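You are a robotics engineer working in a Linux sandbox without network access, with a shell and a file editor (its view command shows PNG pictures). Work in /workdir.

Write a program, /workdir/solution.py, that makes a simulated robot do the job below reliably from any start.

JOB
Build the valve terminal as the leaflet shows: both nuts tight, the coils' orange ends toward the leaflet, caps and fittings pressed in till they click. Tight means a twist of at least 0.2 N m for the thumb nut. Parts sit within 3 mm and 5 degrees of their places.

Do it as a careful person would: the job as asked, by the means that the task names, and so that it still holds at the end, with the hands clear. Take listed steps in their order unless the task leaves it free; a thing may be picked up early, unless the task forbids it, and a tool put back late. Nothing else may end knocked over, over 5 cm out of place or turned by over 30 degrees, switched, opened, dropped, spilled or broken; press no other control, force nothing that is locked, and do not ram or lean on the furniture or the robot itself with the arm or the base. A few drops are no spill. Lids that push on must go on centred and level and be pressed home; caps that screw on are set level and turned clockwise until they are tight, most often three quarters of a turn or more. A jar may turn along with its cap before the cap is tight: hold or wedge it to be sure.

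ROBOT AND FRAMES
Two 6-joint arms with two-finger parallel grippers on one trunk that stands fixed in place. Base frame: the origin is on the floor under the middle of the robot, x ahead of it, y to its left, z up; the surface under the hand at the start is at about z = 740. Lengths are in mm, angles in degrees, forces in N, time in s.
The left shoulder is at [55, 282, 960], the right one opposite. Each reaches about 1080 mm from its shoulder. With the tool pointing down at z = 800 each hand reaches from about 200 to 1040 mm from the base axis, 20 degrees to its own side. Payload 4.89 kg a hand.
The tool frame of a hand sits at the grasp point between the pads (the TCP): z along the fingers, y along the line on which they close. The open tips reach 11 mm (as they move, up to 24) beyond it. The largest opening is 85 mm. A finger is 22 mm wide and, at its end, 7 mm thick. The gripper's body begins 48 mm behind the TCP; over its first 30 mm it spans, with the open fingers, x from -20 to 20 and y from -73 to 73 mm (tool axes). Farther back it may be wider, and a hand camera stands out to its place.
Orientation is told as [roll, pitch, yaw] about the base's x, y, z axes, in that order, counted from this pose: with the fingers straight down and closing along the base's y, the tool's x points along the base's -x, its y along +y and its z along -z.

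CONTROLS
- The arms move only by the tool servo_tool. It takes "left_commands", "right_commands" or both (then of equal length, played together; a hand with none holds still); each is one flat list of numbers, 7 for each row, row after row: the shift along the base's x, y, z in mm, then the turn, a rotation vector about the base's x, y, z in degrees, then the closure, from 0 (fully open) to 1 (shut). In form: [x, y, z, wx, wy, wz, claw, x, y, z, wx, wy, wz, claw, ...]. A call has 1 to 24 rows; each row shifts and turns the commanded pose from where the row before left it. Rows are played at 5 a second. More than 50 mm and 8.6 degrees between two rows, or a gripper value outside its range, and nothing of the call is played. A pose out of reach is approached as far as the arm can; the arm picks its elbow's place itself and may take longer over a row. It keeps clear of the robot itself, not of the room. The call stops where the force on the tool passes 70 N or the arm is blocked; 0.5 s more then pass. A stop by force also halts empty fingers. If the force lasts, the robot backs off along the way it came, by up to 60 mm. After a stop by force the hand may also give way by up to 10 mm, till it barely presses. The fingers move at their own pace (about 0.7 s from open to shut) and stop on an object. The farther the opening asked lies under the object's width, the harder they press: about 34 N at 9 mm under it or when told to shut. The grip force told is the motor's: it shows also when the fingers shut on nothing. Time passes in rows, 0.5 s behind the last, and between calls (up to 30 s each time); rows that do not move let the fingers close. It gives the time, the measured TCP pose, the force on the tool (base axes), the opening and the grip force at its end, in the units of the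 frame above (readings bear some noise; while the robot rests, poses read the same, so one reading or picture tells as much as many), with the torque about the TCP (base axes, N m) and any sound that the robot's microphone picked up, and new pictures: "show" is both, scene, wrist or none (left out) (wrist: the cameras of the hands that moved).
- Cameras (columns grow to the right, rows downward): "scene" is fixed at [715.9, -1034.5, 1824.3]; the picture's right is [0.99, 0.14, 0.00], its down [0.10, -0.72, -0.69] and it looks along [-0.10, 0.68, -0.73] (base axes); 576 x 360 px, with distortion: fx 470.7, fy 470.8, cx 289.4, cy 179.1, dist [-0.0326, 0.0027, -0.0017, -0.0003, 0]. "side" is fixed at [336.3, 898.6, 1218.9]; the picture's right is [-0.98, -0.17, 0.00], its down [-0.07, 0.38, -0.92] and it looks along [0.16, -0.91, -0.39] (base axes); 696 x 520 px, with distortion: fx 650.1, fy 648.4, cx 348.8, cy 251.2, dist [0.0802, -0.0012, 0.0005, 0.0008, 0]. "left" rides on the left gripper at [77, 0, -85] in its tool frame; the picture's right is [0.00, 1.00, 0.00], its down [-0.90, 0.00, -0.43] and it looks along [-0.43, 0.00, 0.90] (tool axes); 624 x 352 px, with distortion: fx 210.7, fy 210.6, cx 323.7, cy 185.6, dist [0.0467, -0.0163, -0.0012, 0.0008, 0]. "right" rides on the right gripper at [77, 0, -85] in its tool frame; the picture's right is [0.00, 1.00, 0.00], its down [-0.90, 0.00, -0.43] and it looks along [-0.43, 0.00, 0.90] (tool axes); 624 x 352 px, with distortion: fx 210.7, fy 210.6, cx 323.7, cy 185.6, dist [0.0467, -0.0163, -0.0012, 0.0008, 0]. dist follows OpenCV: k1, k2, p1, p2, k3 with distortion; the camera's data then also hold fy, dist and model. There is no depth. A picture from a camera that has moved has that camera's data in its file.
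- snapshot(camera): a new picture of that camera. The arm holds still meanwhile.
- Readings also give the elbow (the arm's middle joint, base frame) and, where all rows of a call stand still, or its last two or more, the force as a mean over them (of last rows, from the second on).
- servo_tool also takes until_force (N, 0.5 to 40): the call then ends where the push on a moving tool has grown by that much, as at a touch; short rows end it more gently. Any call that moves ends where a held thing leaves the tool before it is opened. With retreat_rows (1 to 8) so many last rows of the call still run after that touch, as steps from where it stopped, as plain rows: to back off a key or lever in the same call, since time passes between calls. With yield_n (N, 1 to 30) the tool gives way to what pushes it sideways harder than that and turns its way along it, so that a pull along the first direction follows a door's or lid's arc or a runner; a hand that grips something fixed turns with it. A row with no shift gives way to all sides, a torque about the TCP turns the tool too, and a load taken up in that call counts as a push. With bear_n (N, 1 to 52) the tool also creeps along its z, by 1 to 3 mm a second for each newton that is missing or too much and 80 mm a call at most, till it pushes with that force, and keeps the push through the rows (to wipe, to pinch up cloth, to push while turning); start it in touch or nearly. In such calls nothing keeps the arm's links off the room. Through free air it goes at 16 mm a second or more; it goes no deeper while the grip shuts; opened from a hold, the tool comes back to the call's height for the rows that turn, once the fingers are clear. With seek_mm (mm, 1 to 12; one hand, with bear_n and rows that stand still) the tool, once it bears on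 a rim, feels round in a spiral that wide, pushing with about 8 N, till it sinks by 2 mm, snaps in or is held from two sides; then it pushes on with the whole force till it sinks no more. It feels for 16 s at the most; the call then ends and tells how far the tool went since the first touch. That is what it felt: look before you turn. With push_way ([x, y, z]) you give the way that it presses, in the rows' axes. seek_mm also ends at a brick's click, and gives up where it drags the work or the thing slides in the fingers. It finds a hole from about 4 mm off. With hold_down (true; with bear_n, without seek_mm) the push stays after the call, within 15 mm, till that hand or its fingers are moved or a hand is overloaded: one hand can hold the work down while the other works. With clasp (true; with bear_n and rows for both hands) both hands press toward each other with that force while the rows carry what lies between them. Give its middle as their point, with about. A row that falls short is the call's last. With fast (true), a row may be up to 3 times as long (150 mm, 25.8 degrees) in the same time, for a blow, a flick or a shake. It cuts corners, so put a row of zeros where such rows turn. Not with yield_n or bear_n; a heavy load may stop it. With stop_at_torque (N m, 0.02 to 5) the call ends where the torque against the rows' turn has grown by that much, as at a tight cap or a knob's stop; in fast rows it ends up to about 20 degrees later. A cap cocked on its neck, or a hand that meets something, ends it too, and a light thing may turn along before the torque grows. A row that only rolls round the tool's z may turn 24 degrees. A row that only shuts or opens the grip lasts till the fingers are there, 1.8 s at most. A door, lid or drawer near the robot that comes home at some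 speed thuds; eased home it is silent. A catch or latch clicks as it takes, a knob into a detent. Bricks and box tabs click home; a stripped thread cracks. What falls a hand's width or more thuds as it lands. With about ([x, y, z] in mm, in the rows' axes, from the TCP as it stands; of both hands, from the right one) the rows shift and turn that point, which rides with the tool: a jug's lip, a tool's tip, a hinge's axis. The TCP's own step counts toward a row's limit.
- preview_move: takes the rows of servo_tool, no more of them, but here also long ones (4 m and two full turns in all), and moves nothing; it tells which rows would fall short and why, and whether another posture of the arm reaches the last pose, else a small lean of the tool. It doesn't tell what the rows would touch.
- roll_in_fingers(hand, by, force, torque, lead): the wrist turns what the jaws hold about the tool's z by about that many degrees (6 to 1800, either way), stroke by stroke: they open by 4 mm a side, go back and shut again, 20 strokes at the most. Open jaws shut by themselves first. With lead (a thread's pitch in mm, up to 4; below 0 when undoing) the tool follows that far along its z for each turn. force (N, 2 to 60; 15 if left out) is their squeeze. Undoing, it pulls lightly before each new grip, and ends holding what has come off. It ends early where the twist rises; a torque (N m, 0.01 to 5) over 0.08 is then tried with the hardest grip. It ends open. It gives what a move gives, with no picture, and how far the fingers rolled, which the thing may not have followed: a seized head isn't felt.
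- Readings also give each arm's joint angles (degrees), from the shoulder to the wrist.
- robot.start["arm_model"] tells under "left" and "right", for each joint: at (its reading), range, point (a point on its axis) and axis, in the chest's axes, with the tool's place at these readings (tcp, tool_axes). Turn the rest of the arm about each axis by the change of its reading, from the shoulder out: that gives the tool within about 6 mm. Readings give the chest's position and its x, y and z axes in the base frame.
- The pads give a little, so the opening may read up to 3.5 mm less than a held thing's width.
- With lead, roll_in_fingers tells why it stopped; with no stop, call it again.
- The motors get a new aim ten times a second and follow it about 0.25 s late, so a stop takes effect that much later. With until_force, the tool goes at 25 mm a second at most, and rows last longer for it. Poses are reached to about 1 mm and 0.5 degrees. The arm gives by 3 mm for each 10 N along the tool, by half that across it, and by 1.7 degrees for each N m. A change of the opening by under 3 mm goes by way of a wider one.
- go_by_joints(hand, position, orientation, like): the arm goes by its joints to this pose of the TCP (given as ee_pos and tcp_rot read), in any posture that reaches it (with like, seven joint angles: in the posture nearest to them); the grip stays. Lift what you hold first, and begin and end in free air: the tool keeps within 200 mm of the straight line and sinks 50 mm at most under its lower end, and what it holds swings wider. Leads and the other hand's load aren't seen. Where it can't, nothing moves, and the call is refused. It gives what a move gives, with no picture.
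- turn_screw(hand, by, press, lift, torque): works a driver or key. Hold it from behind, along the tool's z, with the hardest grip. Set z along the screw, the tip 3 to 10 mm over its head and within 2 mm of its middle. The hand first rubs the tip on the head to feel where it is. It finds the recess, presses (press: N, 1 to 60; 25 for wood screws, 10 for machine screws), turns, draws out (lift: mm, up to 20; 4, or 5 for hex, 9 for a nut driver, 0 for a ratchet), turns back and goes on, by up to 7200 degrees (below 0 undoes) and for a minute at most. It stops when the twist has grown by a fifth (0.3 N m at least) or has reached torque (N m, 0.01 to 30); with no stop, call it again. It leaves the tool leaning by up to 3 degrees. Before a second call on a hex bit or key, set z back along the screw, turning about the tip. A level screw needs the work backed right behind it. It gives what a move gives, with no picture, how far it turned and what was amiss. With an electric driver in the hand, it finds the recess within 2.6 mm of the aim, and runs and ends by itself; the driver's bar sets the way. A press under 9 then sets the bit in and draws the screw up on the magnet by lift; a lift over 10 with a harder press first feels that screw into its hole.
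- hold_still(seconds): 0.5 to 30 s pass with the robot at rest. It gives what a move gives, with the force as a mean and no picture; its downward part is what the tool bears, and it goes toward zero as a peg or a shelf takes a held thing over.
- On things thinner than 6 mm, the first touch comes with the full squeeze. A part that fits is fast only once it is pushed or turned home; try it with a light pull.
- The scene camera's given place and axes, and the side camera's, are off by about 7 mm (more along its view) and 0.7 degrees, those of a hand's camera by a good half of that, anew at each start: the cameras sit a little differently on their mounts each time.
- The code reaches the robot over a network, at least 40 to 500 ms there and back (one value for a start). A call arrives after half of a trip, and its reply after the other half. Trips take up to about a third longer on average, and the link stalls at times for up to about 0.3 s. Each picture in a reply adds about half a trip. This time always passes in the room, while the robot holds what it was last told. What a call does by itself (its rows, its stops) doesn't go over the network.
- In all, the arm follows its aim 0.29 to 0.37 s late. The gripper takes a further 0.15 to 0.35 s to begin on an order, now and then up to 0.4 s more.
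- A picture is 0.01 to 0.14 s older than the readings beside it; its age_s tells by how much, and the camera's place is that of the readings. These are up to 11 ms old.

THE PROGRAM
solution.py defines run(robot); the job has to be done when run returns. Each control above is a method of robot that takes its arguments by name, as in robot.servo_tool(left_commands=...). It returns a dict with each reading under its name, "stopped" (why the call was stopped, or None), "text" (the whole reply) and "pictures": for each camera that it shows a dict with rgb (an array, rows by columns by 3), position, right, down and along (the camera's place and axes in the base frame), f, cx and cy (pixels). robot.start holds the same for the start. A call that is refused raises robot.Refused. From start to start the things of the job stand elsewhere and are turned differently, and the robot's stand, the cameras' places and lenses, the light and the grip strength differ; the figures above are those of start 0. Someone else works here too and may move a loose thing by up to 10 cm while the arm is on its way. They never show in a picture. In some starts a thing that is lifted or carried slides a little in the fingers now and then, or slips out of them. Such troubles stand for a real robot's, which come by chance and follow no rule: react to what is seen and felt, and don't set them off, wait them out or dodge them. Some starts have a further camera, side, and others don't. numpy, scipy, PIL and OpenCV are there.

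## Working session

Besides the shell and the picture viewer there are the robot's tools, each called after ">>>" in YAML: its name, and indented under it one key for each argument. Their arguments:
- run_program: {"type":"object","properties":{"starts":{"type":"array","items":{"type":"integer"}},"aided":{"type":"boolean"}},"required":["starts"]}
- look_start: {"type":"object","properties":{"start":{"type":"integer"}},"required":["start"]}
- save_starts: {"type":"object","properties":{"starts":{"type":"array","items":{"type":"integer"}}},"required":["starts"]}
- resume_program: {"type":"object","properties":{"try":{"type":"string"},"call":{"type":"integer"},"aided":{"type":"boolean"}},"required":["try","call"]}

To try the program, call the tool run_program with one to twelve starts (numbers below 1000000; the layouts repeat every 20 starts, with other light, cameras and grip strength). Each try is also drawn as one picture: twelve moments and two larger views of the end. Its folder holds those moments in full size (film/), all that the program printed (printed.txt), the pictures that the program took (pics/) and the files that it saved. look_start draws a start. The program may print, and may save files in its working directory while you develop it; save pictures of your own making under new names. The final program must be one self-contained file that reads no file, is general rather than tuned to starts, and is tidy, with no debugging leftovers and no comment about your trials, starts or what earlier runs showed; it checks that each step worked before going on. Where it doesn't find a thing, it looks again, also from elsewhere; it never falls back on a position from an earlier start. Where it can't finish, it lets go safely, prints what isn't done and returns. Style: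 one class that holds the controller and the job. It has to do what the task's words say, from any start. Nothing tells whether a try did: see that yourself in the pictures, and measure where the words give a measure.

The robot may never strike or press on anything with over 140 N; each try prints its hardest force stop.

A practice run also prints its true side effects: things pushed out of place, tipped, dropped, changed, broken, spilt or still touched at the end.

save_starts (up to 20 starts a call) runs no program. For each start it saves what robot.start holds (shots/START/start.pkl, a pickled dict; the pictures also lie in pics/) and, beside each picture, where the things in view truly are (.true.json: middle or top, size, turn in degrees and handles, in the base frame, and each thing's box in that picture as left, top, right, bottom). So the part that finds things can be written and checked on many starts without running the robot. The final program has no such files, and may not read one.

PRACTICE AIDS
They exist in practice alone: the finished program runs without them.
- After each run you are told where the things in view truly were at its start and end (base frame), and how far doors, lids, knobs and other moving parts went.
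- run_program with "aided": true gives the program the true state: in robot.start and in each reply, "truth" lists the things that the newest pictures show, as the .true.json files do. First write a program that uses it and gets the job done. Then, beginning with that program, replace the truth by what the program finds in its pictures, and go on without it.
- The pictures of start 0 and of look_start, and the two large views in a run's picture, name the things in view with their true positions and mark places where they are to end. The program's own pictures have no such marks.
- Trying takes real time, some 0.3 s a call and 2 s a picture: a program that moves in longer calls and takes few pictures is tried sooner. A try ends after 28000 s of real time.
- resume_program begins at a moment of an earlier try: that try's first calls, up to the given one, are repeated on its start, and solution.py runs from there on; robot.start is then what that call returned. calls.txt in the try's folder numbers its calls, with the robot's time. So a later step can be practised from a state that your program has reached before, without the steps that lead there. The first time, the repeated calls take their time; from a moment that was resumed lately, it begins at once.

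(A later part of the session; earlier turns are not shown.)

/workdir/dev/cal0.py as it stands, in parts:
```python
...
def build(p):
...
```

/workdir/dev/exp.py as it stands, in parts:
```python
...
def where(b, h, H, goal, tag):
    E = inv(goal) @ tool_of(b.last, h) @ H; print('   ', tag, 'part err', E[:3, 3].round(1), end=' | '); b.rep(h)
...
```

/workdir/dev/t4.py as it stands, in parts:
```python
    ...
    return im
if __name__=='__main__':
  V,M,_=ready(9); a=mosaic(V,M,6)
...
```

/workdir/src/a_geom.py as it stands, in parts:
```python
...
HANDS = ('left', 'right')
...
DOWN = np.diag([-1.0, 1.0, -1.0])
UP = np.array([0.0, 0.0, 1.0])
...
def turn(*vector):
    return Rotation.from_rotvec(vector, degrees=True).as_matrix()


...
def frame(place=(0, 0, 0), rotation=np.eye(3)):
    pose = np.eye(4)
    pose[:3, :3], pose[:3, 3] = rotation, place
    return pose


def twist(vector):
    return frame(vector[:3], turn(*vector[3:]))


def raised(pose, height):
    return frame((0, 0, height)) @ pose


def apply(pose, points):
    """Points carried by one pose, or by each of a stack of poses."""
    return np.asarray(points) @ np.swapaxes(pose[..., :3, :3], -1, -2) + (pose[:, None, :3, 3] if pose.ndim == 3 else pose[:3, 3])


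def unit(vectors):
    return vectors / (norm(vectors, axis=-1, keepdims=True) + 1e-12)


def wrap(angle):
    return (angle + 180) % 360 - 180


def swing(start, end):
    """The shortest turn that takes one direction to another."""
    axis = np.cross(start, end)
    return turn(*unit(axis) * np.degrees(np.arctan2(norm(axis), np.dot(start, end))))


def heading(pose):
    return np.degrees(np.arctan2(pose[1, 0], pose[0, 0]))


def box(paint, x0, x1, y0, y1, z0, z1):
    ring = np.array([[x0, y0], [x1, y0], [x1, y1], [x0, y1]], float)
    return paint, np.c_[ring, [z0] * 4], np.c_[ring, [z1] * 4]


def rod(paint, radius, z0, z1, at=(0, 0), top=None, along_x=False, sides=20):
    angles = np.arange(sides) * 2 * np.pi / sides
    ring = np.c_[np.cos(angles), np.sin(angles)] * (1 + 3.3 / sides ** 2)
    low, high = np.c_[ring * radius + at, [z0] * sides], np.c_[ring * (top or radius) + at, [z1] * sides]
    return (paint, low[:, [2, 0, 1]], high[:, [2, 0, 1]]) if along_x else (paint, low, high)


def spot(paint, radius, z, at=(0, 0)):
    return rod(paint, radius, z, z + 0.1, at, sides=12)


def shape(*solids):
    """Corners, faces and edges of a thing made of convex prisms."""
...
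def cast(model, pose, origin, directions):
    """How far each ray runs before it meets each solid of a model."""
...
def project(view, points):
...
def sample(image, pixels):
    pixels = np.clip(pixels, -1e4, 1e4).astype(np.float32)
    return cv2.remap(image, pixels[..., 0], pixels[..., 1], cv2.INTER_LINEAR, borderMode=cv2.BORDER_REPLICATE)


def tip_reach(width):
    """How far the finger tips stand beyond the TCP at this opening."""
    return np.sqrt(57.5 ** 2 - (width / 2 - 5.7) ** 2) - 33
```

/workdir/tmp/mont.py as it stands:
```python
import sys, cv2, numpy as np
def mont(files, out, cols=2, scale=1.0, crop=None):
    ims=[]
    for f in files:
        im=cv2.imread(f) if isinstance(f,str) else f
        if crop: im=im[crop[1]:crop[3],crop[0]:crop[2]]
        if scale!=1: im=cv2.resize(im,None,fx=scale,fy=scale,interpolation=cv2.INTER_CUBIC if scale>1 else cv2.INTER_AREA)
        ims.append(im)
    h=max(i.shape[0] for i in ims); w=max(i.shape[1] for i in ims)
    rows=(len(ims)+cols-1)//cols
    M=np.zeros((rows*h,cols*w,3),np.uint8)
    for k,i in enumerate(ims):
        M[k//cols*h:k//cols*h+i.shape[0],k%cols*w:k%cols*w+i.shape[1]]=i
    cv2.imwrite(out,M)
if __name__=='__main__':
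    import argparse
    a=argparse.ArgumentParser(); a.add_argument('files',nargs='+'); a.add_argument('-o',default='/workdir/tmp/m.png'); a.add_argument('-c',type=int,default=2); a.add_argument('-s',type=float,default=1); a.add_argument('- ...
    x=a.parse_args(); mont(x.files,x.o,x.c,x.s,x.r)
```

```bash
cd /workdir; cat > src/b_models.py <<'E'


def valve(paint, ports):
    return shape(box(paint, -40, 40, -13, 13, 0, 28.3), rod('olive', 4.5, 28.3, 64, (26, 0), sides=12),
                 *[spot('hole', 2.9, 28.3, (x, 0)) for x in (4, -29)],
                 *[rod('metal', 4.3, -52, -40, (y, 14), along_x=True, sides=12) for y in ports])


def tray(paint, length, width, rim=10):
    x, y = length / 2, width / 2
    return shape(box(paint, 3 - x, x - 3, 3 - y, y - 3, 0, TRAY_FLOOR), box(paint, -x, x, -y, 3 - y, 0, rim), box(paint, -x, x, y - 3, y, 0, rim),
                 box(paint, -x, 3 - x, -y, y, 0, rim), box(paint, x - 3, x, -y, y, 0, rim))


def leaflet():
    """A leaning sheet on its stand; the origin is the middle of its lower edge."""
    ring = np.array([[0, 0], [148, 257], [190, 0]], float)
    return shape(('paper', np.insert(ring, 1, -210, axis=1), np.insert(ring, 1, 210, axis=1)))


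def gripper(width, pad=0.0):
    """Fingers, links and palm in the tool frame."""
    half, tip = width / 2, tip_reach(width)
    solids = [box('black', -22, 22, -44, 44, -100, -48)]
    for side in (1, -1):
        for x, inner, outer, z0, z1 in ((11, 0, 7.5, tip - 7, tip), (11, 0, 13, tip - 41, tip - 7), (18, -1, 33, -92, tip - 41)):
            solids.append(box('black', -x - pad, x + pad, *sorted([side * (half + inner - pad), side * (half + outer + pad)]), z0, z1 + pad))
    return solids


ROWS = (75, 25, -25, -75)
PORTS = ((24, 156), (-24, 156), (24, -158), (-30, -158))
STUDS = ((-12.5, 116), (-12.5, -116))
DECK, TRAY_FLOOR, RACK_TOP = 24, 4, 20
RACK_HOLES = ((50, 20), (50, -20), (0, 0), (-50, 0))
MODELS = {
    'blue valve': valve('blue', (0,)),
    'white valve': valve('white', (6.3, -6.3)),
    'bar': shape(box('steel', -130, 130, -9, 9, 0, 10), *[spot('hole', 3.5, 10, (x, 0)) for x in (116, -116)]),
    'nut': shape(rod('brass', 13, 5, 15), rod('brass', 7, 0, 5), spot('hole', 3.2, 15)),
    'coil': shape(box('black', -13, 13, -12, 12, 0, 26), box('orange', 13, 25.5, -10, 10, 3, 23), spot('hole', 5, 26)),
    'cap': shape(rod('red', 9, 0, 13.4)),
    'silencer': shape(rod('brown', 7.5, 21, 50, top=6.5), rod('black', 7.8, 15, 21), rod('black', 3.7, 0, 15, sides=12)),
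    'gauge': shape(rod('black', 20, 27, 46), rod('dial', 18.6, 46, 46.1), rod('brass', 6.5, 15, 27), rod('metal', 3.7, 0, 15, sides=12)),
    'green fitting': shape(rod('green', 9, 15, 32), rod('metal', 5, 32, 46), rod('metal', 3.7, 0, 15, sides=12)),
    'manifold': shape(box('metal', -48, 48, -180, 180, -DECK, 0), *[box('gasket', -40, 40, y - 12.8, y + 12.8, 0, 0.1) for y in ROWS],
                      *[spot('disc', 3.5, 0.1, (x, y)) for x in (-12.5, 18, 31) for y in ROWS], *[spot('ring', 7.3, 0, at) for at in PORTS]),
    'posts': shape(*[rod('metal', radius, 0, height, at, sides=8) for at in STUDS for radius, height in ((7, 28), (3.2, 55))],
                   *[rod('metal', 2.7, 0, 10, (x, y), sides=8) for x in (4, -29) for y in ROWS], box('metal', -13, 13, -203, 203, -DECK, 8 - DECK)),
    'leaflet': leaflet(),
    'long tray': tray('light', 370, 85),
    'dark tray': tray('dark', 260, 150),
    'yellow tray': tray('yellow', 160, 150),
    'rack': shape(box('beige', -75, 75, -37, 37, 0, RACK_TOP), *[spot('hole', 4, RACK_TOP, at) for at in RACK_HOLES]),
}
ROUND = ('nut', 'cap', 'silencer', 'gauge', 'green fitting')
FITTINGS = ('silencer', 'gauge', 'green fitting')
FURNITURE = ('long tray', 'dark tray', 'yellow tray', 'rack')
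KEY_SOLIDS = {'blue valve': (0,), 'white valve': (0, 1), 'coil': (1,), 'gauge': (0, 1)}
EDGE_SIGN = {'gasket': 1, 'disc': -1, 'ring': 1, 'hole': 1}

# Hue and its spread, then the ranges of saturation and value, once the table has its reference colour.
TABLE_COLOUR = np.array([127, 140, 151])
PAINTS = {
    'red': (1, 7, .38, 1, .12, .95), 'orange': (22, 6, .45, 1, .25, .95), 'brass': (42, 6, .5, .8, .15, 1.1),
    'dull brass': (42, 6, .5, .8, .15, .55), 'brown': (37, 5, .42, .65, .14, .48), 'olive': (56, 14, .16, .42, .2, .7),
    'green': (137, 14, .3, .8, .12, .65), 'blue': (214, 6, .45, 1, .14, .9), 'white': (0, 999, 0, .06, .24, 1),
    'dial': (0, 999, 0, .06, .6, 1.2), 'black': (0, 999, 0, .5, .01, .2), 'hole': (0, 999, 0, 1, .01, .25),
    'steel': (215, 200, 0, .14, .13, .36), 'light': (0, 999, 0, .04, .45, .75), 'dark': (0, 999, 0, .05, .22, .42),
    'yellow': (42, 5, .55, 1, .5, .95), 'beige': (45, 12, .11, .2, .35, .85), 'paper': (45, 40, .03, .12, .4, .85),
}


def likeness(rgb, paint):
    """How well colours agree with paints (rows of PAINTS), from 0 to 1."""
    hue, saturation, value = np.moveaxis(cv2.cvtColor(rgb, cv2.COLOR_RGB2HSV), -1, 0)
    middle, spread, s0, s1, v0, v1 = np.moveaxis(np.asarray(paint, np.float32), -1, 0)
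    value = value / 255 + 1e-3
    misfit = (wrap(hue - middle) / spread) ** 2 + ((saturation - np.clip(saturation, s0, s1)) / 0.045) ** 2
    return np.exp(-0.5 * (misfit + (np.log(value / np.clip(value, v0, v1)) / 0.18) ** 2))


def surface(solid, count, rng):
    """Random points on a prism, their normals and the prism's area."""
    _, low, high = solid
    low_next, high_next = np.roll(low, -1, 0), np.roll(high, -1, 0)
    facets = np.concatenate([np.stack(np.broadcast_arrays(*corners), 1) for corners in (
        (low, low_next, high), (low_next, high_next, high), (low.mean(0), low_next, low), (high.mean(0), high, high_next))])
    normals = np.cross(facets[:, 1] - facets[:, 0], facets[:, 2] - facets[:, 0])
    areas = norm(normals, axis=1) / 2
    chosen = rng.choice(len(areas), count, p=areas / areas.sum())
    points = (facets[chosen] * rng.dirichlet([1, 1, 1], count)[..., None]).sum(1)
    return points, unit(normals[chosen]), areas.sum()


def stencils(model, body=48, rim=24, count=160):
    """For many viewing directions: points on the painted faces, and pairs of points astride the silhouette."""
    rng = np.random.default_rng(0)
    painted = [index for index, paint in enumerate(model.paints) if paint in PAINTS]
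    points, normals, areas = zip(*[surface(model.solids[index], 300, rng) for index in painted])
    points, normals, weights, owner = np.vstack(points), np.vstack(normals), np.repeat(areas, 300) ** 0.7, np.repeat(painted, 300)
    height = 1 - (2 * np.arange(count) + 1) / count
    angle = np.arange(count) * np.pi * (3 - np.sqrt(5))
    directions = np.c_[np.sqrt(1 - height ** 2)[:, None] * np.c_[np.cos(angle), np.sin(angle)], height]
    middle, size = model.corners.mean(0), np.ptp(model.corners, axis=0).max()
    colours = np.array([PAINTS.get(paint, PAINTS['hole']) for paint in model.paints], np.float32)
    places, paints, step = [], [], 1.8 + size / 120
    for direction in directions:
        eye = middle + direction * (250 + 2 * size)
        met = cast(model, np.eye(4), eye, unit(points - eye)).min(1)
        chance = weights * np.maximum(normals @ direction, 0) * (met > norm(points - eye, axis=1) - 0.05) + 1e-9
        inside = rng.choice(len(points), body, p=chance / chance.sum())
        view = NS(pose=frame(eye, swing(UP, -direction)), focal=np.array([500, 500]), centre=np.array([0, 0]), dist=np.zeros(5))
        edge, pixels, normal, solid = outline(view, model, np.eye(4), gap=np.clip(size / 20, 1, 8))
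        outward = np.c_[normal, 0 * solid] @ view.pose[:3, :3].T * step
        chance = np.isinf(cast(model, np.eye(4), eye, unit(edge + outward - eye)).min(1)) * np.isin(solid, painted) + 1e-9
        pairs = np.searchsorted(np.cumsum(chance) / chance.sum(), (np.arange(rim) + 0.5) / rim)
        places.append(np.vstack([points[inside], (edge - outward)[pairs], (edge + outward)[pairs]]))
        paints.append(colours[np.r_[owner[inside], solid[pairs], solid[pairs]]])
    return NS(directions=directions, places=np.array(places), paints=np.array(paints), middle=middle, body=body, rim=rim)
E
cat > src/c_see.py <<'E'


def shown(view, pixels):
    """Whether pixels lie in the picture and are not behind the hand."""
    if not hasattr(view, 'open'):
        return np.ones(pixels.shape[:-1], bool)
    index = np.clip(np.rint(pixels), 0, np.array(view.open.shape[::-1]) - 1).astype(int)
    return view.open[index[..., 1], index[..., 0]] > 0


def outline(view, model, pose, others=(), gap=1.5):
    """Points on the edges of a model that a view shows, their pixels, outward normals in the picture and solids."""
    eye = view.pose[:3, 3]
    front = (model.normals @ ((eye - pose[:3, 3]) @ pose[:3, :3]) > model.offsets)[model.faces]
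    seen = (front[:, 0] != front[:, 1]) | (front.all(1) & model.sharp)
    edges = np.flatnonzero(np.where(model.flat[model.owner], (model.tier == 1) & front[:, 1], seen))
    ends = apply(pose, model.corners)[model.ends[edges]]
    lengths = np.minimum(norm(project(view, ends[:, 1]) - project(view, ends[:, 0]), axis=1), 700)
    run = np.r_[0, np.cumsum(lengths)]
    stations = np.arange(gap / 2, run[-1], gap)
    index = np.searchsorted(run, stations, 'right') - 1
    along, owner = (ends[:, 1] - ends[:, 0])[index], model.owner[edges[index]]
    points = ends[index, 0] + along * ((stations - run[index]) / lengths[index])[:, None]
    pixels, directions = project(view, points), unit(points - eye)
    depth = cast(model, pose, eye, directions)
    depth[np.arange(len(owner)), owner] = np.inf
    depth[:, model.flat] = np.inf
    depth = np.hstack([depth, *[cast(*other, eye, directions) for other in others]]).min(1)
    keep = shown(view, pixels) & (depth > norm(points - eye, axis=1) - 0.3)
    points, pixels, along, owner = points[keep], pixels[keep], along[keep], owner[keep]
    normal = unit(project(view, points + along * 1e-3) - pixels)[:, ::-1] * [1, -1]
    normal *= np.sign(((pixels - project(view, apply(pose, model.middles[owner]))) * normal).sum(1) + 1e-9)[:, None]
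    return points, pixels, normal, owner


def edge_misses(view, model, pose, reach, others=()):
    """For each outline point: how a shift of it moves its picture, how far off the nearest true edge is, and how clear that is."""
    points, pixels, normal, owner = outline(view, model, pose, others)
    if not len(points):
        return points, points, np.zeros(0), np.zeros(0)
    steps = np.arange(-reach - 1, reach + 1.01, 0.5)
    profile = sample(view.image, pixels[:, None] + normal[:, None] * steps[:, None])
    slope = profile[:, 2:] - profile[:, :-2]
    sign = np.array([EDGE_SIGN.get(paint, 0) for paint in model.paints])[owner, None]
    slope = np.where(sign == 0, norm(slope, axis=2), slope.sum(2) * sign * 0.58)
    peaks = (slope[:, 1:-1] >= slope[:, :-2]) & (slope[:, 1:-1] > slope[:, 2:])
    best = np.argmax(np.where(peaks, slope[:, 1:-1], 0) * np.exp(-(steps[2:-2] / reach) ** 2), 1)
    row = np.arange(len(best))
    before, peak, after = (slope[row, best + k] for k in range(3))
    miss = steps[best + 2] + 0.25 * np.clip((before - after) / np.minimum(before - 2 * peak + after, -1e-6), -1, 1)
    pull = np.stack([((project(view, points + 0.01 * axis) - pixels) * normal).sum(1) * 100 for axis in np.eye(3)], 1)
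    return points, pull, miss, peaks[row, best] * np.maximum(peak, 0) ** 2 / (peak ** 2 + 64)


def levers(pose, points, pull):
    """How the pictures of points move with a shift and a turn of a frame."""
    pull = pull @ pose[:3, :3]
    return np.c_[pull, np.radians(np.cross(apply(inv(pose), points), pull))]


def robust_step(matrix, miss, weight, scale, slack, drift):
    """Least squares that discounts outliers and keeps the whole drift within about the slack; also the share of edges met."""
    step, prior = np.zeros(len(drift)), np.diag(1 / np.square(slack, dtype=float))
    for _ in range(6):
        trust = weight / (1 + ((matrix @ step - miss) / scale) ** 2)
        step = np.linalg.solve(matrix.T @ (matrix * trust[:, None]) + prior, matrix.T @ (trust * miss) - prior @ drift)
    return step, (weight * np.exp(-((matrix @ step - miss) / 0.7) ** 2)).sum() / max(len(miss), 1)


def fit(views, model, pose, slack, others=(), reaches=(4, 3, 2, 1.5), axes=None):
    """Draws a model onto the edges in the views. The slack counts along and about the given axes, by default the base's."""
    pivot = frame(apply(pose, model.middles[0])) if axes is None else axes
    held, drift, quality = inv(pivot) @ pose, np.zeros(6), 0.0
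    for reach in reaches:
        points, pull, miss, weight = map(np.concatenate, zip(*[edge_misses(view, model, pivot @ held, reach, others) for view in views]))
        step, quality = robust_step(levers(pivot, points, pull), miss, weight, reach / 4, slack, drift)
        pivot, drift = pivot @ twist(step), drift + step
    return pivot @ held, quality


def resemblance(views, model, poses, others=()):
    """How much the views look like the model at each pose: the right paints inside, and contrast along the silhouette."""
    if not hasattr(model, 'stencils'):
        model.stencils = stencils(model)
    sheet = model.stencils
    body, rim = slice(sheet.body), slice(sheet.body, sheet.body + sheet.rim)
    sums = np.zeros((4, len(poses)))
    for view in views:
        eye = view.pose[:3, 3]
        towards = eye - apply(poses, sheet.middle[None])[:, 0]
        index = (np.einsum('pji,pj->pi', poses[:, :3, :3], towards) @ sheet.directions.T).argmax(1)
        points = apply(poses, sheet.places[index])
        pixels = project(view, points)
        colours, seen = sample(view.image, pixels), shown(view, pixels)
        for other in others:
            met = cast(*other, eye, unit(points - eye).reshape(-1, 3)).min(1).reshape(seen.shape)
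            seen &= (met > norm(points - eye, axis=2) - 3) | (np.arange(seen.shape[1]) >= rim.stop)
        like = likeness(colours, sheet.paints[index])
        inner, outer = colours[:, rim], colours[:, rim.stop:]
        contrast = 1 - np.exp(-(norm(inner - outer, axis=2) / (0.06 * norm(inner + outer, axis=2) + 6)) ** 2)
        border = contrast * (0.4 + 0.6 * like[:, rim]) * (1 - 0.25 * like[:, rim.stop:])
        astride = seen[:, rim] & seen[:, rim.stop:]
        sums += np.array([(like * seen)[:, body].mean(1), seen[:, body].mean(1), (border * astride).mean(1), astride.mean(1)]) / norm(towards, axis=1) ** 2
    doubt = 0.08 / min(norm(view.pose[:3, 3] - poses[0, :3, 3]) for view in views) ** 2
    return sums[0] / (sums[1] + doubt) * (0.2 + 0.8 * sums[2] / (sums[3] + doubt))


def restings(kind):
    """Turns that put a thing on each side that it can rest on."""
    if kind in FURNITURE or kind == 'bar':
        return [np.eye(3)]
    sides = [np.eye(3), turn(90, 0, 0), turn(180, 0, 0)]
    return sides if kind in ROUND else sides + [turn(-90, 0, 0), turn(0, 90, 0), turn(0, -90, 0)]


def tilt(pose):
    return np.degrees(np.arccos(np.clip(pose[2, 2], -1, 1)))


def lowest(kind, poses):
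    return apply(poses, MODELS[kind].corners)[..., 2].min(-1)


def middle(kind, pose):
    return apply(pose, MODELS[kind].middles[0])
E
cat > src/e_find.py <<'E'

    # Finding things

    def things(self, skip=None):
        """Models and poses of all that stands in the work area."""
        placed = [(part.kind, part.pose) for part in self.parts if part is not skip and part.pose is not None]
        return [(MODELS[kind], pose) for kind, pose in [*self.fixtures.items(), *placed]]

    def screens(self, place, skip=None, within=110):
        """The things that may hide a part at this place."""
        return [(model, pose) for model, pose in self.things(skip) if np.ptp(model.corners[:, 2]) > 12 and
                norm((place - apply(pose, np.clip(apply(inv(pose), place), model.corners.min(0), model.corners.max(0))))[:2]) < within]

    def best_views(self, views, place, count=4, others=()):
        """The nearest views that show a place."""
        around = place + 9 * np.vstack([np.eye(3), -np.eye(3)[:2]])

        def worth(view):
            eye = view.pose[:3, 3]
            seen = shown(view, project(view, around))
            for other in others:
                met = cast(*other, eye, unit(around - eye)).min(1)
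                seen &= met > norm(around - eye, axis=1) - 8
            return seen.mean() ** 2 * (seen.mean() > 0.3) / norm(place - eye)
        ranked = sorted(((worth(view), index) for index, view in enumerate(views)), reverse=True)
        return [views[index] for value, index in ranked[:count] if value > 0]

    def evidence(self, views, paints, area, heights):
        """For each paint and height, a map of how well the views agree that this paint is there."""
        xs, ys = np.arange(area[0], area[1], 2.5), np.arange(area[2], area[3], 2.5)
        maps = NS(xs=xs, ys=ys, heights=heights, paints={paint: [] for paint in paints})
        for height in heights:
            points = np.stack(np.broadcast_arrays(xs[:, None], ys, self.table + height), -1)
            total, sums = np.zeros(points.shape[:2]), {paint: np.zeros(points.shape[:2]) for paint in paints}
            for view in views:
                eye, pixels = view.pose[:3, 3], project(view, points)
                distance = norm(points - eye, axis=2)
                seen = shown(view, pixels) & (distance < 520)
                if 'leaflet' in self.fixtures:
                    seen[seen] = cast(MODELS['leaflet'], self.fixtures['leaflet'], eye, unit(points[seen] - eye))[:, 0] > distance[seen]
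                if seen.any():
                    colours, weight = sample(view.image, pixels)[seen][None], (250 / distance[seen]) ** 4
                    total[seen] += weight
                    for paint in paints:
                        sums[paint][seen] += weight * likeness(colours, PAINTS[paint])[0]
            for paint in paints:
                maps.paints[paint].append((sums[paint] / (total + 0.03)).astype(np.float32))
        return maps

    def key_paint(self, kind, solid):
        return 'dull brass' if kind == 'nut' else MODELS[kind].paints[solid]

    def seeds(self, maps, kind, solid, count):
        """Places (and turns, if it is long) where one solid of a thing may be."""
        _, low, high = MODELS[kind].solids[solid]
        length, width, _ = np.ptp(np.vstack([low, high]), axis=0) / 2.5
        found = []
        for yaw in np.arange(0, 180, 15 if length < 50 else 5) if length > 1.5 * width or length > 40 else [None]:
            span = np.arange(-int(length * 0.6 + 6), int(length * 0.6 + 7))
            x, y = np.moveaxis(np.stack(np.meshgrid(span, span, indexing='ij'), -1) @ turn(0, 0, yaw or 0)[:2, :2], -1, 0)
            beyond = np.maximum(abs(x) - length / 2, abs(y) - width / 2)
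            inner, outer = beyond < -0.3, (beyond > 1) & (beyond < 4)
            kernel = (inner / inner.sum() - 0.6 * outer / outer.sum()).astype(np.float32)
            for height, layer in zip(maps.heights, maps.paints[self.key_paint(kind, solid)]):
                response = cv2.filter2D(layer, -1, kernel, borderType=cv2.BORDER_CONSTANT)
                for i, j in np.argwhere((response > 0.15) & (response >= cv2.dilate(response, np.ones((9, 9))))):
                    found.append((response[i, j], np.array([maps.xs[i], maps.ys[j], self.table + height]), yaw))
        kept = []
        for _, place, yaw in sorted(found, key=lambda seed: -seed[0]):
            if len(kept) < count and all(norm((place - other)[:2]) > 10 + length / 2 for other, _ in kept):
                kept.append((place, yaw))
        return kept

    def guesses(self, kind, solid, place, yaw):
        """Poses that put one solid of a thing at a place, as it lies there or resting on the table."""
        turns = []
        for rest in restings(kind):
            if yaw is not None:
                yaws = yaw + np.array([0, 180]) if abs(rest[0, 0]) > 0.5 else []
            else:
                yaws = [0] if kind in ROUND and abs(rest[2, 2]) > 0.5 else np.arange(0, 360, 20)
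            turns += [turn(0, 0, angle) @ rest for angle in yaws]
        poses = np.array([frame(place - rotation @ MODELS[kind].middles[solid], rotation) for rotation in turns])
        resting = poses.copy()
        resting[:, 2, 3] += self.table - lowest(kind, poses)
        return resting if kind in FURNITURE else np.concatenate([resting, poses[lowest(kind, poses) > self.table]])

    def climb(self, views, kind, pose, spread, rounds=4, count=90):
        """Improves a pose by trying random ones around it, nearer each round."""
        for index in range(rounds):
            steps = self.random.normal(size=(count, 6)) * spread * 0.7 ** index * self.random.random((count, 1))
            steps[0] = 0
            centre, poses = middle(kind, pose), np.tile(np.eye(4), (count, 1, 1))
            poses[:, :3, :3] = Rotation.from_rotvec(steps[:, 3:], degrees=True).as_matrix() @ pose[:3, :3]
            poses[:, :3, 3] = centre + steps[:, :3] - poses[:, :3, :3] @ MODELS[kind].middles[0]
            poses[:, 2, 3] += np.maximum(self.table - lowest(kind, poses), 0)
            scores = resemblance(views, MODELS[kind], poses)
            pose = poses[scores.argmax()]
        return pose, scores.max()

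    def settle(self, views, kind, pose, others=()):
        """Fits a pose to the edges; a thing that rests level is set exactly level. Gives the pose and its merit."""
        model = MODELS[kind]
        free, quality = fit(views, model, pose, [4, 4, 3, 6, 6, 8], others)
        merit = lambda trial, share: resemblance(views, model, trial[None], others)[0] * (0.35 + share)
        options = [(merit(free, quality), free)]
        rest = max((rest[2] for rest in restings(kind)), key=lambda up: up @ free[2, :3])
        if kind in ROUND and abs(free[2, 2]) < 0.7:
            rest = unit(free[2, :3] * [1, 1, 0])
        if rest @ free[2, :3] > np.cos(np.radians(16)):
            rotation = swing(free[:3, :3] @ rest, UP) @ free[:3, :3]
            level = frame(middle(kind, free) - rotation @ model.middles[0], rotation)
            above = lowest(kind, level) - self.table
            floors = [floor for floor in (0, TRAY_FLOOR) if abs(above - floor) < 3.5]
            for floor in floors or [above]:
                trial, share = fit(views, model, raised(level, floor - above), [3, 3, 0.02 if floors else 3, 0.02, 0.02, 5], others, (3, 2, 1.5))
                options.append((1.06 * merit(trial, share), trial))
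        value, pose = max(options, key=lambda option: option[0])
        return pose, value

    def search(self, views, maps, kind, count):
        """Poses at which the views show a thing of this kind, the likeliest first, each with its merit."""
        model, rough = MODELS[kind], []
        size = np.ptp(model.corners, axis=0).max()
        spread = np.array([5, 5, 4, 1, 1, 1]) * (1 + size / 250) * [1, 1, 1, *[min(14, 700 / size)] * 3]
        starts = [(self.guesses(kind, solid, place, yaw), place) for solid in KEY_SOLIDS.get(kind, (0,))
                  for place, yaw in self.seeds(maps, kind, solid, count + 4)]
        for poses, place in starts:
            others = self.screens(place)
            near = self.best_views(views, place, 5, others)
            if near:
                scores = resemblance(near, model, poses)
                for index in np.argsort(-scores)[:3]:
                    if scores[index] > max(0.12, 0.7 * scores.max()):
                        rough.append((*self.climb(near, kind, poses[index], spread), near, others))
        found = []
        for index, (pose, score, near, others) in enumerate(sorted(rough, key=lambda item: -item[1])):
            rivals = sum(norm(middle(kind, pose) - middle(kind, other)) < 12 for other, _ in found)
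            if score > 0.25 and rivals < 3:
                found.append(self.settle(near, kind, pose, others))
        return sorted(found, key=lambda item: -item[1])
E
cat > dev/eng.py <<'E'
import sys, pickle, glob, json, time
sys.path.insert(0,'/workdir/tmp')
from mont import mont
src=''.join(open('/workdir/src/'+f).read() for f in ('a_geom.py','b_models.py','c_see.py'))+'\nclass Job:\n'+open('/workdir/src/e_find.py').read()
open('/workdir/tmp/engsrc.py','w').write(src); exec(compile(src,'/workdir/tmp/engsrc.py','exec'))
np.set_printoptions(suppress=True,linewidth=200,precision=2)
def make_view(hand, pic, read, mount=None):
    told = Rotation.from_matrix(np.c_[pic['right'], pic['down'], pic['along']]).as_matrix()
    tool = frame(read[hand + '_ee_pos'], Rotation.from_euler('xyz', read[hand + '_tcp_rot'], degrees=True).as_matrix() @ DOWN)
    v = NS(hand=hand, rgb=pic['rgb'], image=cv2.GaussianBlur(pic['rgb'].astype(np.float32), (0, 0), 0.5), wrist=frame(tool[:3, 3], told), tool=tool,
           focal=np.array([pic['f'], pic['fy']]), centre=np.array([pic['cx'], pic['cy']]), dist=np.array(pic['dist'], float), width=read[hand + '_grip_width'])
    v.pose = frame(pic['position'], told) if mount is None else v.wrist @ mount
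    return v
def mask(v):
    v.open = np.zeros(v.rgb.shape[:2], np.uint8); v.open[3:-3, 3:-3] = 1
    for _, low, high in gripper(v.width, 1.0):
        cv2.fillConvexPoly(v.open, cv2.convexHull(project(v, apply(v.tool, np.vstack([low, high]))).round().astype(np.int32)), 0)
def load(s):
    d = pickle.load(open(sorted(glob.glob(f'/workdir/runs/*_start{s}/survey.pkl'))[-1], 'rb'))
    V = [make_view(l['hand'], l['pic'], l['read']) for l in d['log']]
    truth = {}
    for l in d['log']:
        for t in l['truth'] or []: truth[(t['name'], *np.round(np.array(t['centre']) / 3))] = t
    return V, d['M'], list(truth.values())
NAME={'blue solenoid valve':'blue valve','white solenoid valve':'white valve','solenoid coil':'coil','clamp bar':'bar','red coil cap':'cap','thumb nut':'nut','exhaust silencer':'silencer'}
def true_pose(t):
    k=NAME[t['name']]; T=frame([*t['centre'][:2],t['foot_top_z'][0]],turn(0,0,t['yaw']+(0 if k=='bar' else 90)))
    return k,T@frame([6 if 'valve' in k else -6.3 if k=='coil' else 0,0,0])
def ready(s):
    V,M,truth=load(s); mount,M=pickle.load(open(f'/workdir/tmp/cal_{s}.pkl','rb'))
    for v in V: v.pose=v.wrist@mount[v.hand]; mask(v)
    for h in HANDS:
        px=np.vstack([v.image[v.open>0][::7] for v in V if v.hand==h]); r=np.log(px+4); m=(r[:,2]-r[:,0]>.05)&(r[:,2]-r[:,0]<.7)&(px[:,1]>60)
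        g=(TABLE_COLOUR/np.median(px[m],0)).astype(np.float32)
        for v in V:
            if v.hand==h: v.image=v.image*g; v.gain=1
    j=Job(); j.deck=M; j.table=M[2,3]-DECK; j.fixtures={'manifold':M,'posts':M}; j.parts=[]; j.random=np.random.default_rng(0)
    return j,V,truth
def draw(v, items, scale=3):
    im = cv2.resize(v.rgb[:, :, ::-1], None, fx=scale, fy=scale, interpolation=cv2.INTER_CUBIC)
    for m, T in items:
        for p in (outline(v, m, T)[1] + .5) * scale - .5: im[int(round(p[1])), int(round(p[0]))] = (0, 255, 0)
    return im
ALL=(0,1,2,6,9,10,12,13,14,17,19)
E
cat > dev/t6.py <<'E'
exec(open('dev/eng.py').read())
ims=[]
for s in ALL:
    j,V,truth=ready(s); M=j.deck; t0=time.time(); x,y=M[:2,3]
    P=np.array([M@frame((dx,dy,-DECK),turn(0,0,a)) for dx in range(210,300,15) for dy in range(-90,91,15) for a in (-6,0,6)])
    W=[v for v in V if v.pose[0,3]>x+30]; sc=resemblance(W,MODELS['leaflet'],P); T,q=j.climb(W,'leaflet',P[sc.argmax()],np.array([10,10,0,0,0,4]))
    T2,q2=fit(W,MODELS['leaflet'],T,[10,10,.02,.02,.02,4],reaches=(8,5,3,2)); j.fixtures['leaflet']=T2
    line='%d leaf %s %.1f %.2f %.2f'%(s,(inv(M)@T2)[:2,3],heading(T2),q,q2)
    maps=j.evidence(V,[MODELS[k].paints[0] for k in FURNITURE],(x-260,x+420,y-460,y+560),(10,))
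    for k in FURNITURE:
        r=j.search(V,maps,k,0)
        if r: j.fixtures[k]=r[0][0]; line+=' | %s %s %.0f %.2f'%(k[:4],(inv(M)@r[0][0])[:3,3].round(),heading(r[0][0]),r[0][1])
    print(line,'%.1f'%(time.time()-t0))
    pickle.dump(j.fixtures,open(f'tmp/fur_{s}.pkl','wb'))
    if s in (6,):
        for k in (4,5,14,15): ims.append(draw(V[k],[(MODELS[n],T) for n,T in j.fixtures.items()],1.5))
mont(ims,'tmp/a.png',2)
E
python3 dev/t6.py
```

```text
0 leaf [244.93  13.95] -1.3 0.60 0.33 | long [170.  -5. -20.] -91 0.46 | dark [ 89. 306. -24.] 180 0.26 | yell [  30. -305.  -24.] -0 0.56 | rack [ 175. -305.  -25.] -90 0.54 9.9
1 leaf [256.42  35.14] 0.6 0.56 0.51 | long [175.   0. -24.] 90 0.55 | dark [ 80. 293. -20.] -5 0.45 | yell [  26. -291.  -24.] 7 0.57 | rack [ 176. -308.  -24.] -94 0.46 6.4
2 leaf [251.53  -5.53] -0.5 0.64 0.30 | long [178.  -0. -24.] -90 0.46 | dark [ 90. 302. -24.] -0 0.34 | yell [  30. -305.  -24.] 0 0.65 | rack [ 176. -305.  -26.] 90 0.55 5.4
6 leaf [244.12 -10.59] 0.2 0.61 0.31 | long [161.  17. -24.] 90 0.48 | dark [-37. 362. -24.] 148 0.15 | yell [  30. -307.  -24.] 180 0.50 | rack [ 174. -307.  -17.] 90 0.37 9.3
9 leaf [245.05 -28.13] -2.2 0.71 0.28 | long [175.   0. -24.] -90 0.54 | dark [ 92. 301. -24.] -0 0.38 | yell [  30. -305.  -24.] -0 0.48 | rack [ 175. -305.  -25.] 90 0.35 8.8
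10 leaf [284.02  14.49] -5.2 0.46 0.13 | long [175.  -1. -24.] -90 0.55 | dark [ 83. 292. -23.] -3 0.38 | yell [  22. -332.  -13.] 95 0.28 | rack [ 176. -305.  -26.] 90 0.53 7.0
12 leaf [247.68   5.32] 0.2 0.62 0.23 | long [162.  19. -24.] -90 0.57 | dark [ 90. 304. -23.] 1 0.39 | yell [  30. -307.  -24.] -180 0.59 | rack [ 169. -302.  -25.] 87 0.46 5.9
13 leaf [250.79  -1.94] 0.7 0.65 0.27 | long [169.  23. -24.] 87 0.58 | dark [ 90. 305. -24.] -180 0.37 | yell [  30. -307.  -24.] -180 0.57 | rack [ 173. -308.  -17.] -90 0.47 6.1
14 leaf [240.33  33.67] -0.0 0.63 0.38 | long [165.  -7. -24.] 91 0.45 | dark [ 89. 306. -20.] -0 0.39 | yell [  36. -314.  -24.] 4 0.57 | rack [ 176. -305.  -26.] 90 0.54 5.8
17 leaf [262.32  12.16] 0.2 0.67 0.44 | long [165.   7. -22.] 91 0.49 | dark [ 49. 294. -24.] -4 0.36 | yell [  30. -305.  -24.] -0 0.50 | rack [ 177. -305.  -27.] 90 0.47 9.6
19 leaf [252.47  -1.74] 0.4 0.62 0.42 | long [181.   1. -25.] 90 0.48 | dark [ 87. 300. -24.] -180 0.31 | yell [  25. -299.   -8.] -88 0.31 | rack [ 175. -305.  -25.] 90 0.53 6.7<string>:17: RuntimeWarning: invalid value encountered in cast
```

View /workdir/tmp/a.png

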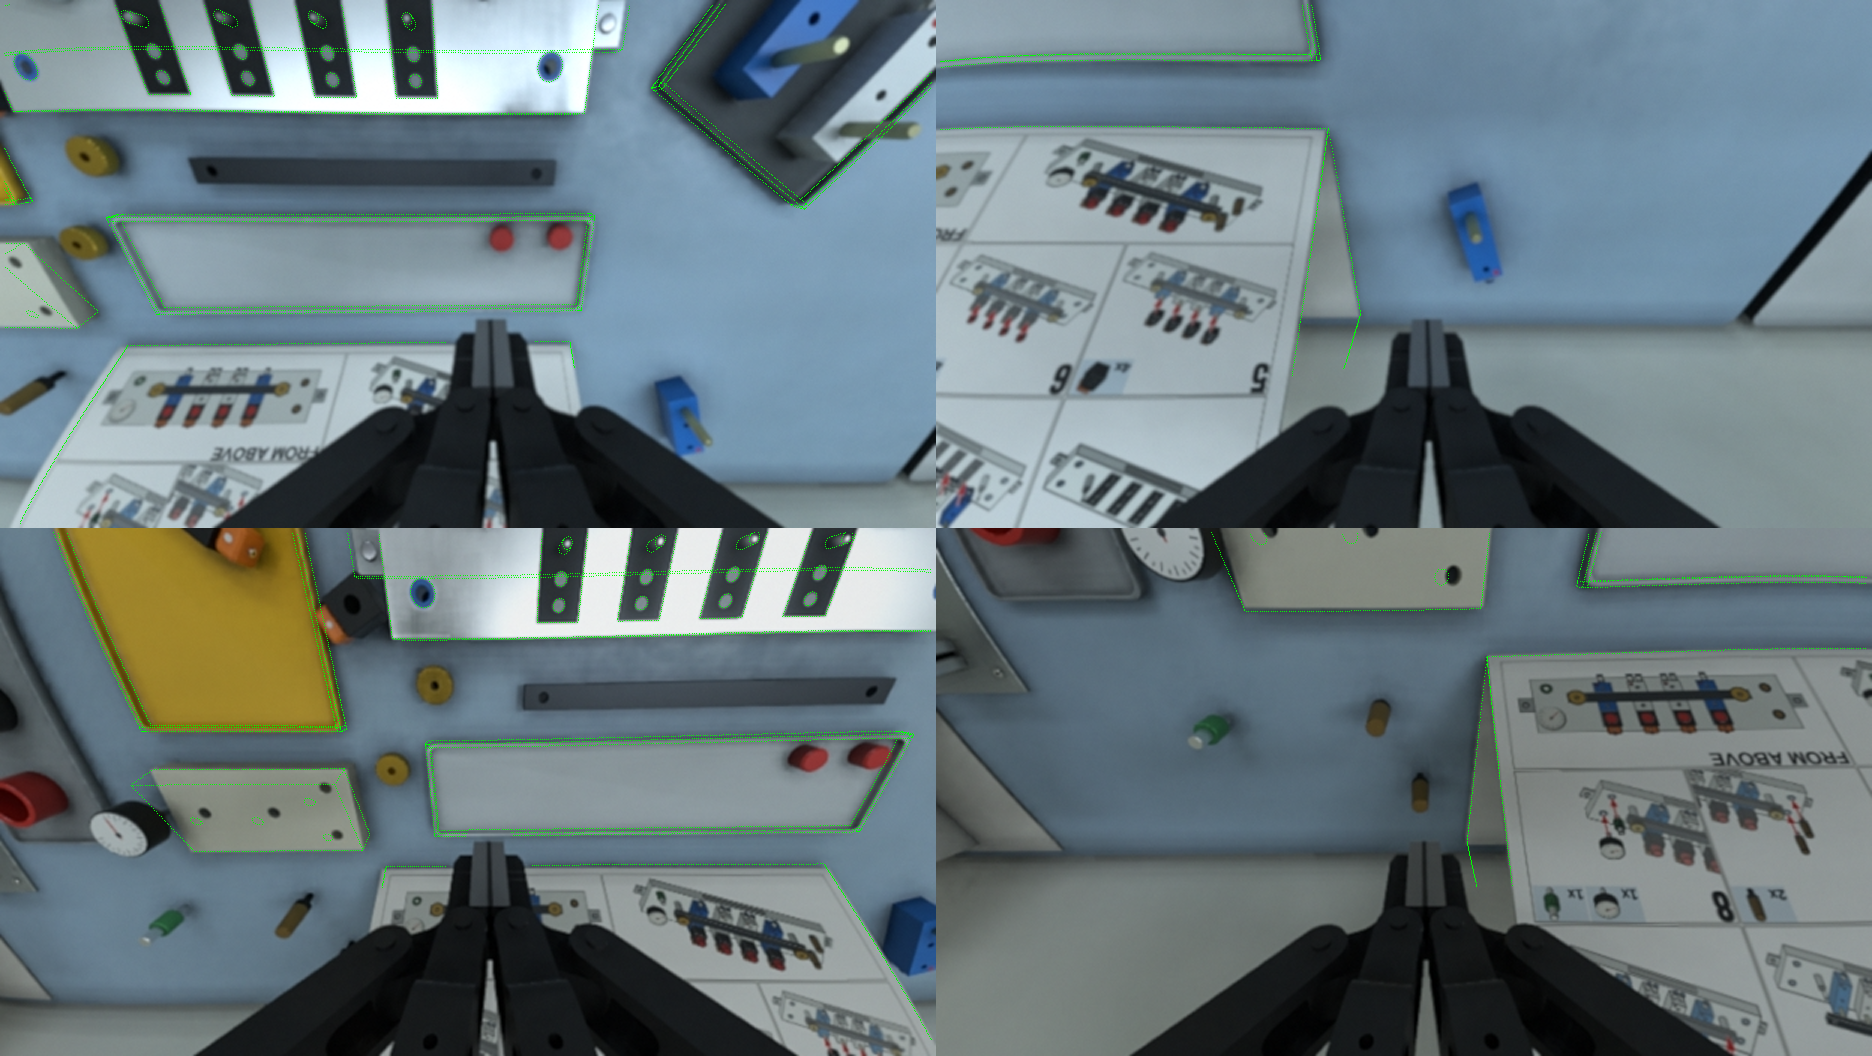

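```bash
cd /workdir; cat > dev/t7.py <<'E'
exec(open('dev/eng.py').read())
import warnings
D={s:ready(s) for s in (0,2,9,12,13,14,19)}
F={s:pickle.load(open(f'tmp/fur_{s}.pkl','rb')) for s in D}
def tune(name,build,p,free,starts,nv=5,poses=None):
    P={s:(poses[s] if poses else frame([*F[s][name][:2,3],D[s][0].table],turn(0,0,heading(F[s][name])))) for s in starts}
    p=np.array(p,float)
    for reach in (5,4,3,2,2,1.5):
        m=build(*p); rows=[]
        for k,s in enumerate(starts):
            j,V,_=D[s]
            for v in j.best_views(V,apply(P[s],m.middles[0]*[1,1,0]+[0,0,10]),nv):
                pts,pull,miss,w=edge_misses(v,m,P[s],reach,[(MODELS['manifold'],j.deck)])
                if not len(pts): continue
                L=apply(inv(P[s]),pts); A,B=m.corners[m.ends[:,0]],m.corners[m.ends[:,1]]
                t=np.clip(((L[:,None]-A)*(B-A)).sum(2)/((B-A)**2).sum(1),0,1); e=norm(A+t[...,None]*(B-A)-L[:,None],axis=2).argmin(1); t=t[np.arange(len(e)),e][:,None]
                J=np.zeros((len(pts),len(p)+6*len(starts))); J[:,len(p)+6*k:len(p)+6*k+6]=levers(P[s],pts,pull)
                for i in range(len(p)):
                    dC=(build(*(p+np.eye(len(p))[i]*.01)).corners-m.corners)*100
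                    J[:,i]=(((dC[m.ends[e,0]]*(1-t)+dC[m.ends[e,1]]*t)@P[s][:3,:3].T)*pull).sum(1)
                rows.append((J,miss,w))
        J,miss,w=map(np.concatenate,zip(*rows)); sl=np.r_[free,[5,5,.001,.001,.001,3]*len(starts)]
        x,q=robust_step(J,miss,w,reach/4,sl,np.zeros(len(sl))); p+=x[:len(p)]
        for k,s in enumerate(starts): P[s]=P[s]@twist(x[len(p)+6*k:len(p)+6*k+6])
    print(name,p,'q %.2f'%q); return P
if __name__=='__main__':
    R={s:D[s][0].deck@frame([175,-305,-DECK],turn(0,0,90)) for s in D}
    for h in (14,18,22,26): tune('rack',lambda a,b,h,x1,y1,x2,x3:shape(box('beige',-a,a,-b,b,0,h),*[spot('hole',4,h,at) for at in ((x1,y1),(x1,-y1),(x2,0),(x3,0))]),[75,37,h,55,20,8,-45],[5]*7,(0,2,9,14,19),poses=R)
    for n,pa,d,st in (('long tray','light',(370,85),(2,9,12,13)),('dark tray','dark',(260,150),(2,9,12,13)),('yellow tray','yellow',(160,150),(0,2,9,12,13))):
        for h in (7,11): tune(n,lambda a,b,h:tray(pa,a,b,h),[*d,h],[5]*3,st)
    def leaf(w,x,z,b,z0):
        ring = np.array([[0, z0], [x, z], [b, 0]], float)
        return shape(('paper', np.insert(ring, 1, -w, axis=1), np.insert(ring, 1, w, axis=1)))
    tune('leaflet',leaf,[210,148,257,190,0],[5,5,.01,5,.01],(0,2,9,12,13,14,19),10)
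E
python3 dev/t7.py
```

```text
rack [ 75.17  37.92  17.89  55.19  22.02   8.03 -47.86] q 0.70
rack [ 75.16  37.92  17.89  55.19  22.02   8.02 -47.86] q 0.70
rack [ 75.17  37.92  17.89  55.2   22.02   8.04 -47.87] q 0.70
rack [ 75.16  37.92  17.88  55.19  22.02   8.03 -47.85] q 0.70
long tray [372.39  83.79   5.77] q 0.47
long tray [369.1   85.32   9.  ] q 0.54
dark tray [260.17 152.33   9.42] q 0.39
dark tray [260.17 152.33   9.41] q 0.39
yellow tray [163.85 150.68   4.97] q 0.48
yellow tray [162.41 151.46   7.37] q 0.42
leaflet [209.23 141.78 257.   189.13   0.45] q 0.48
```

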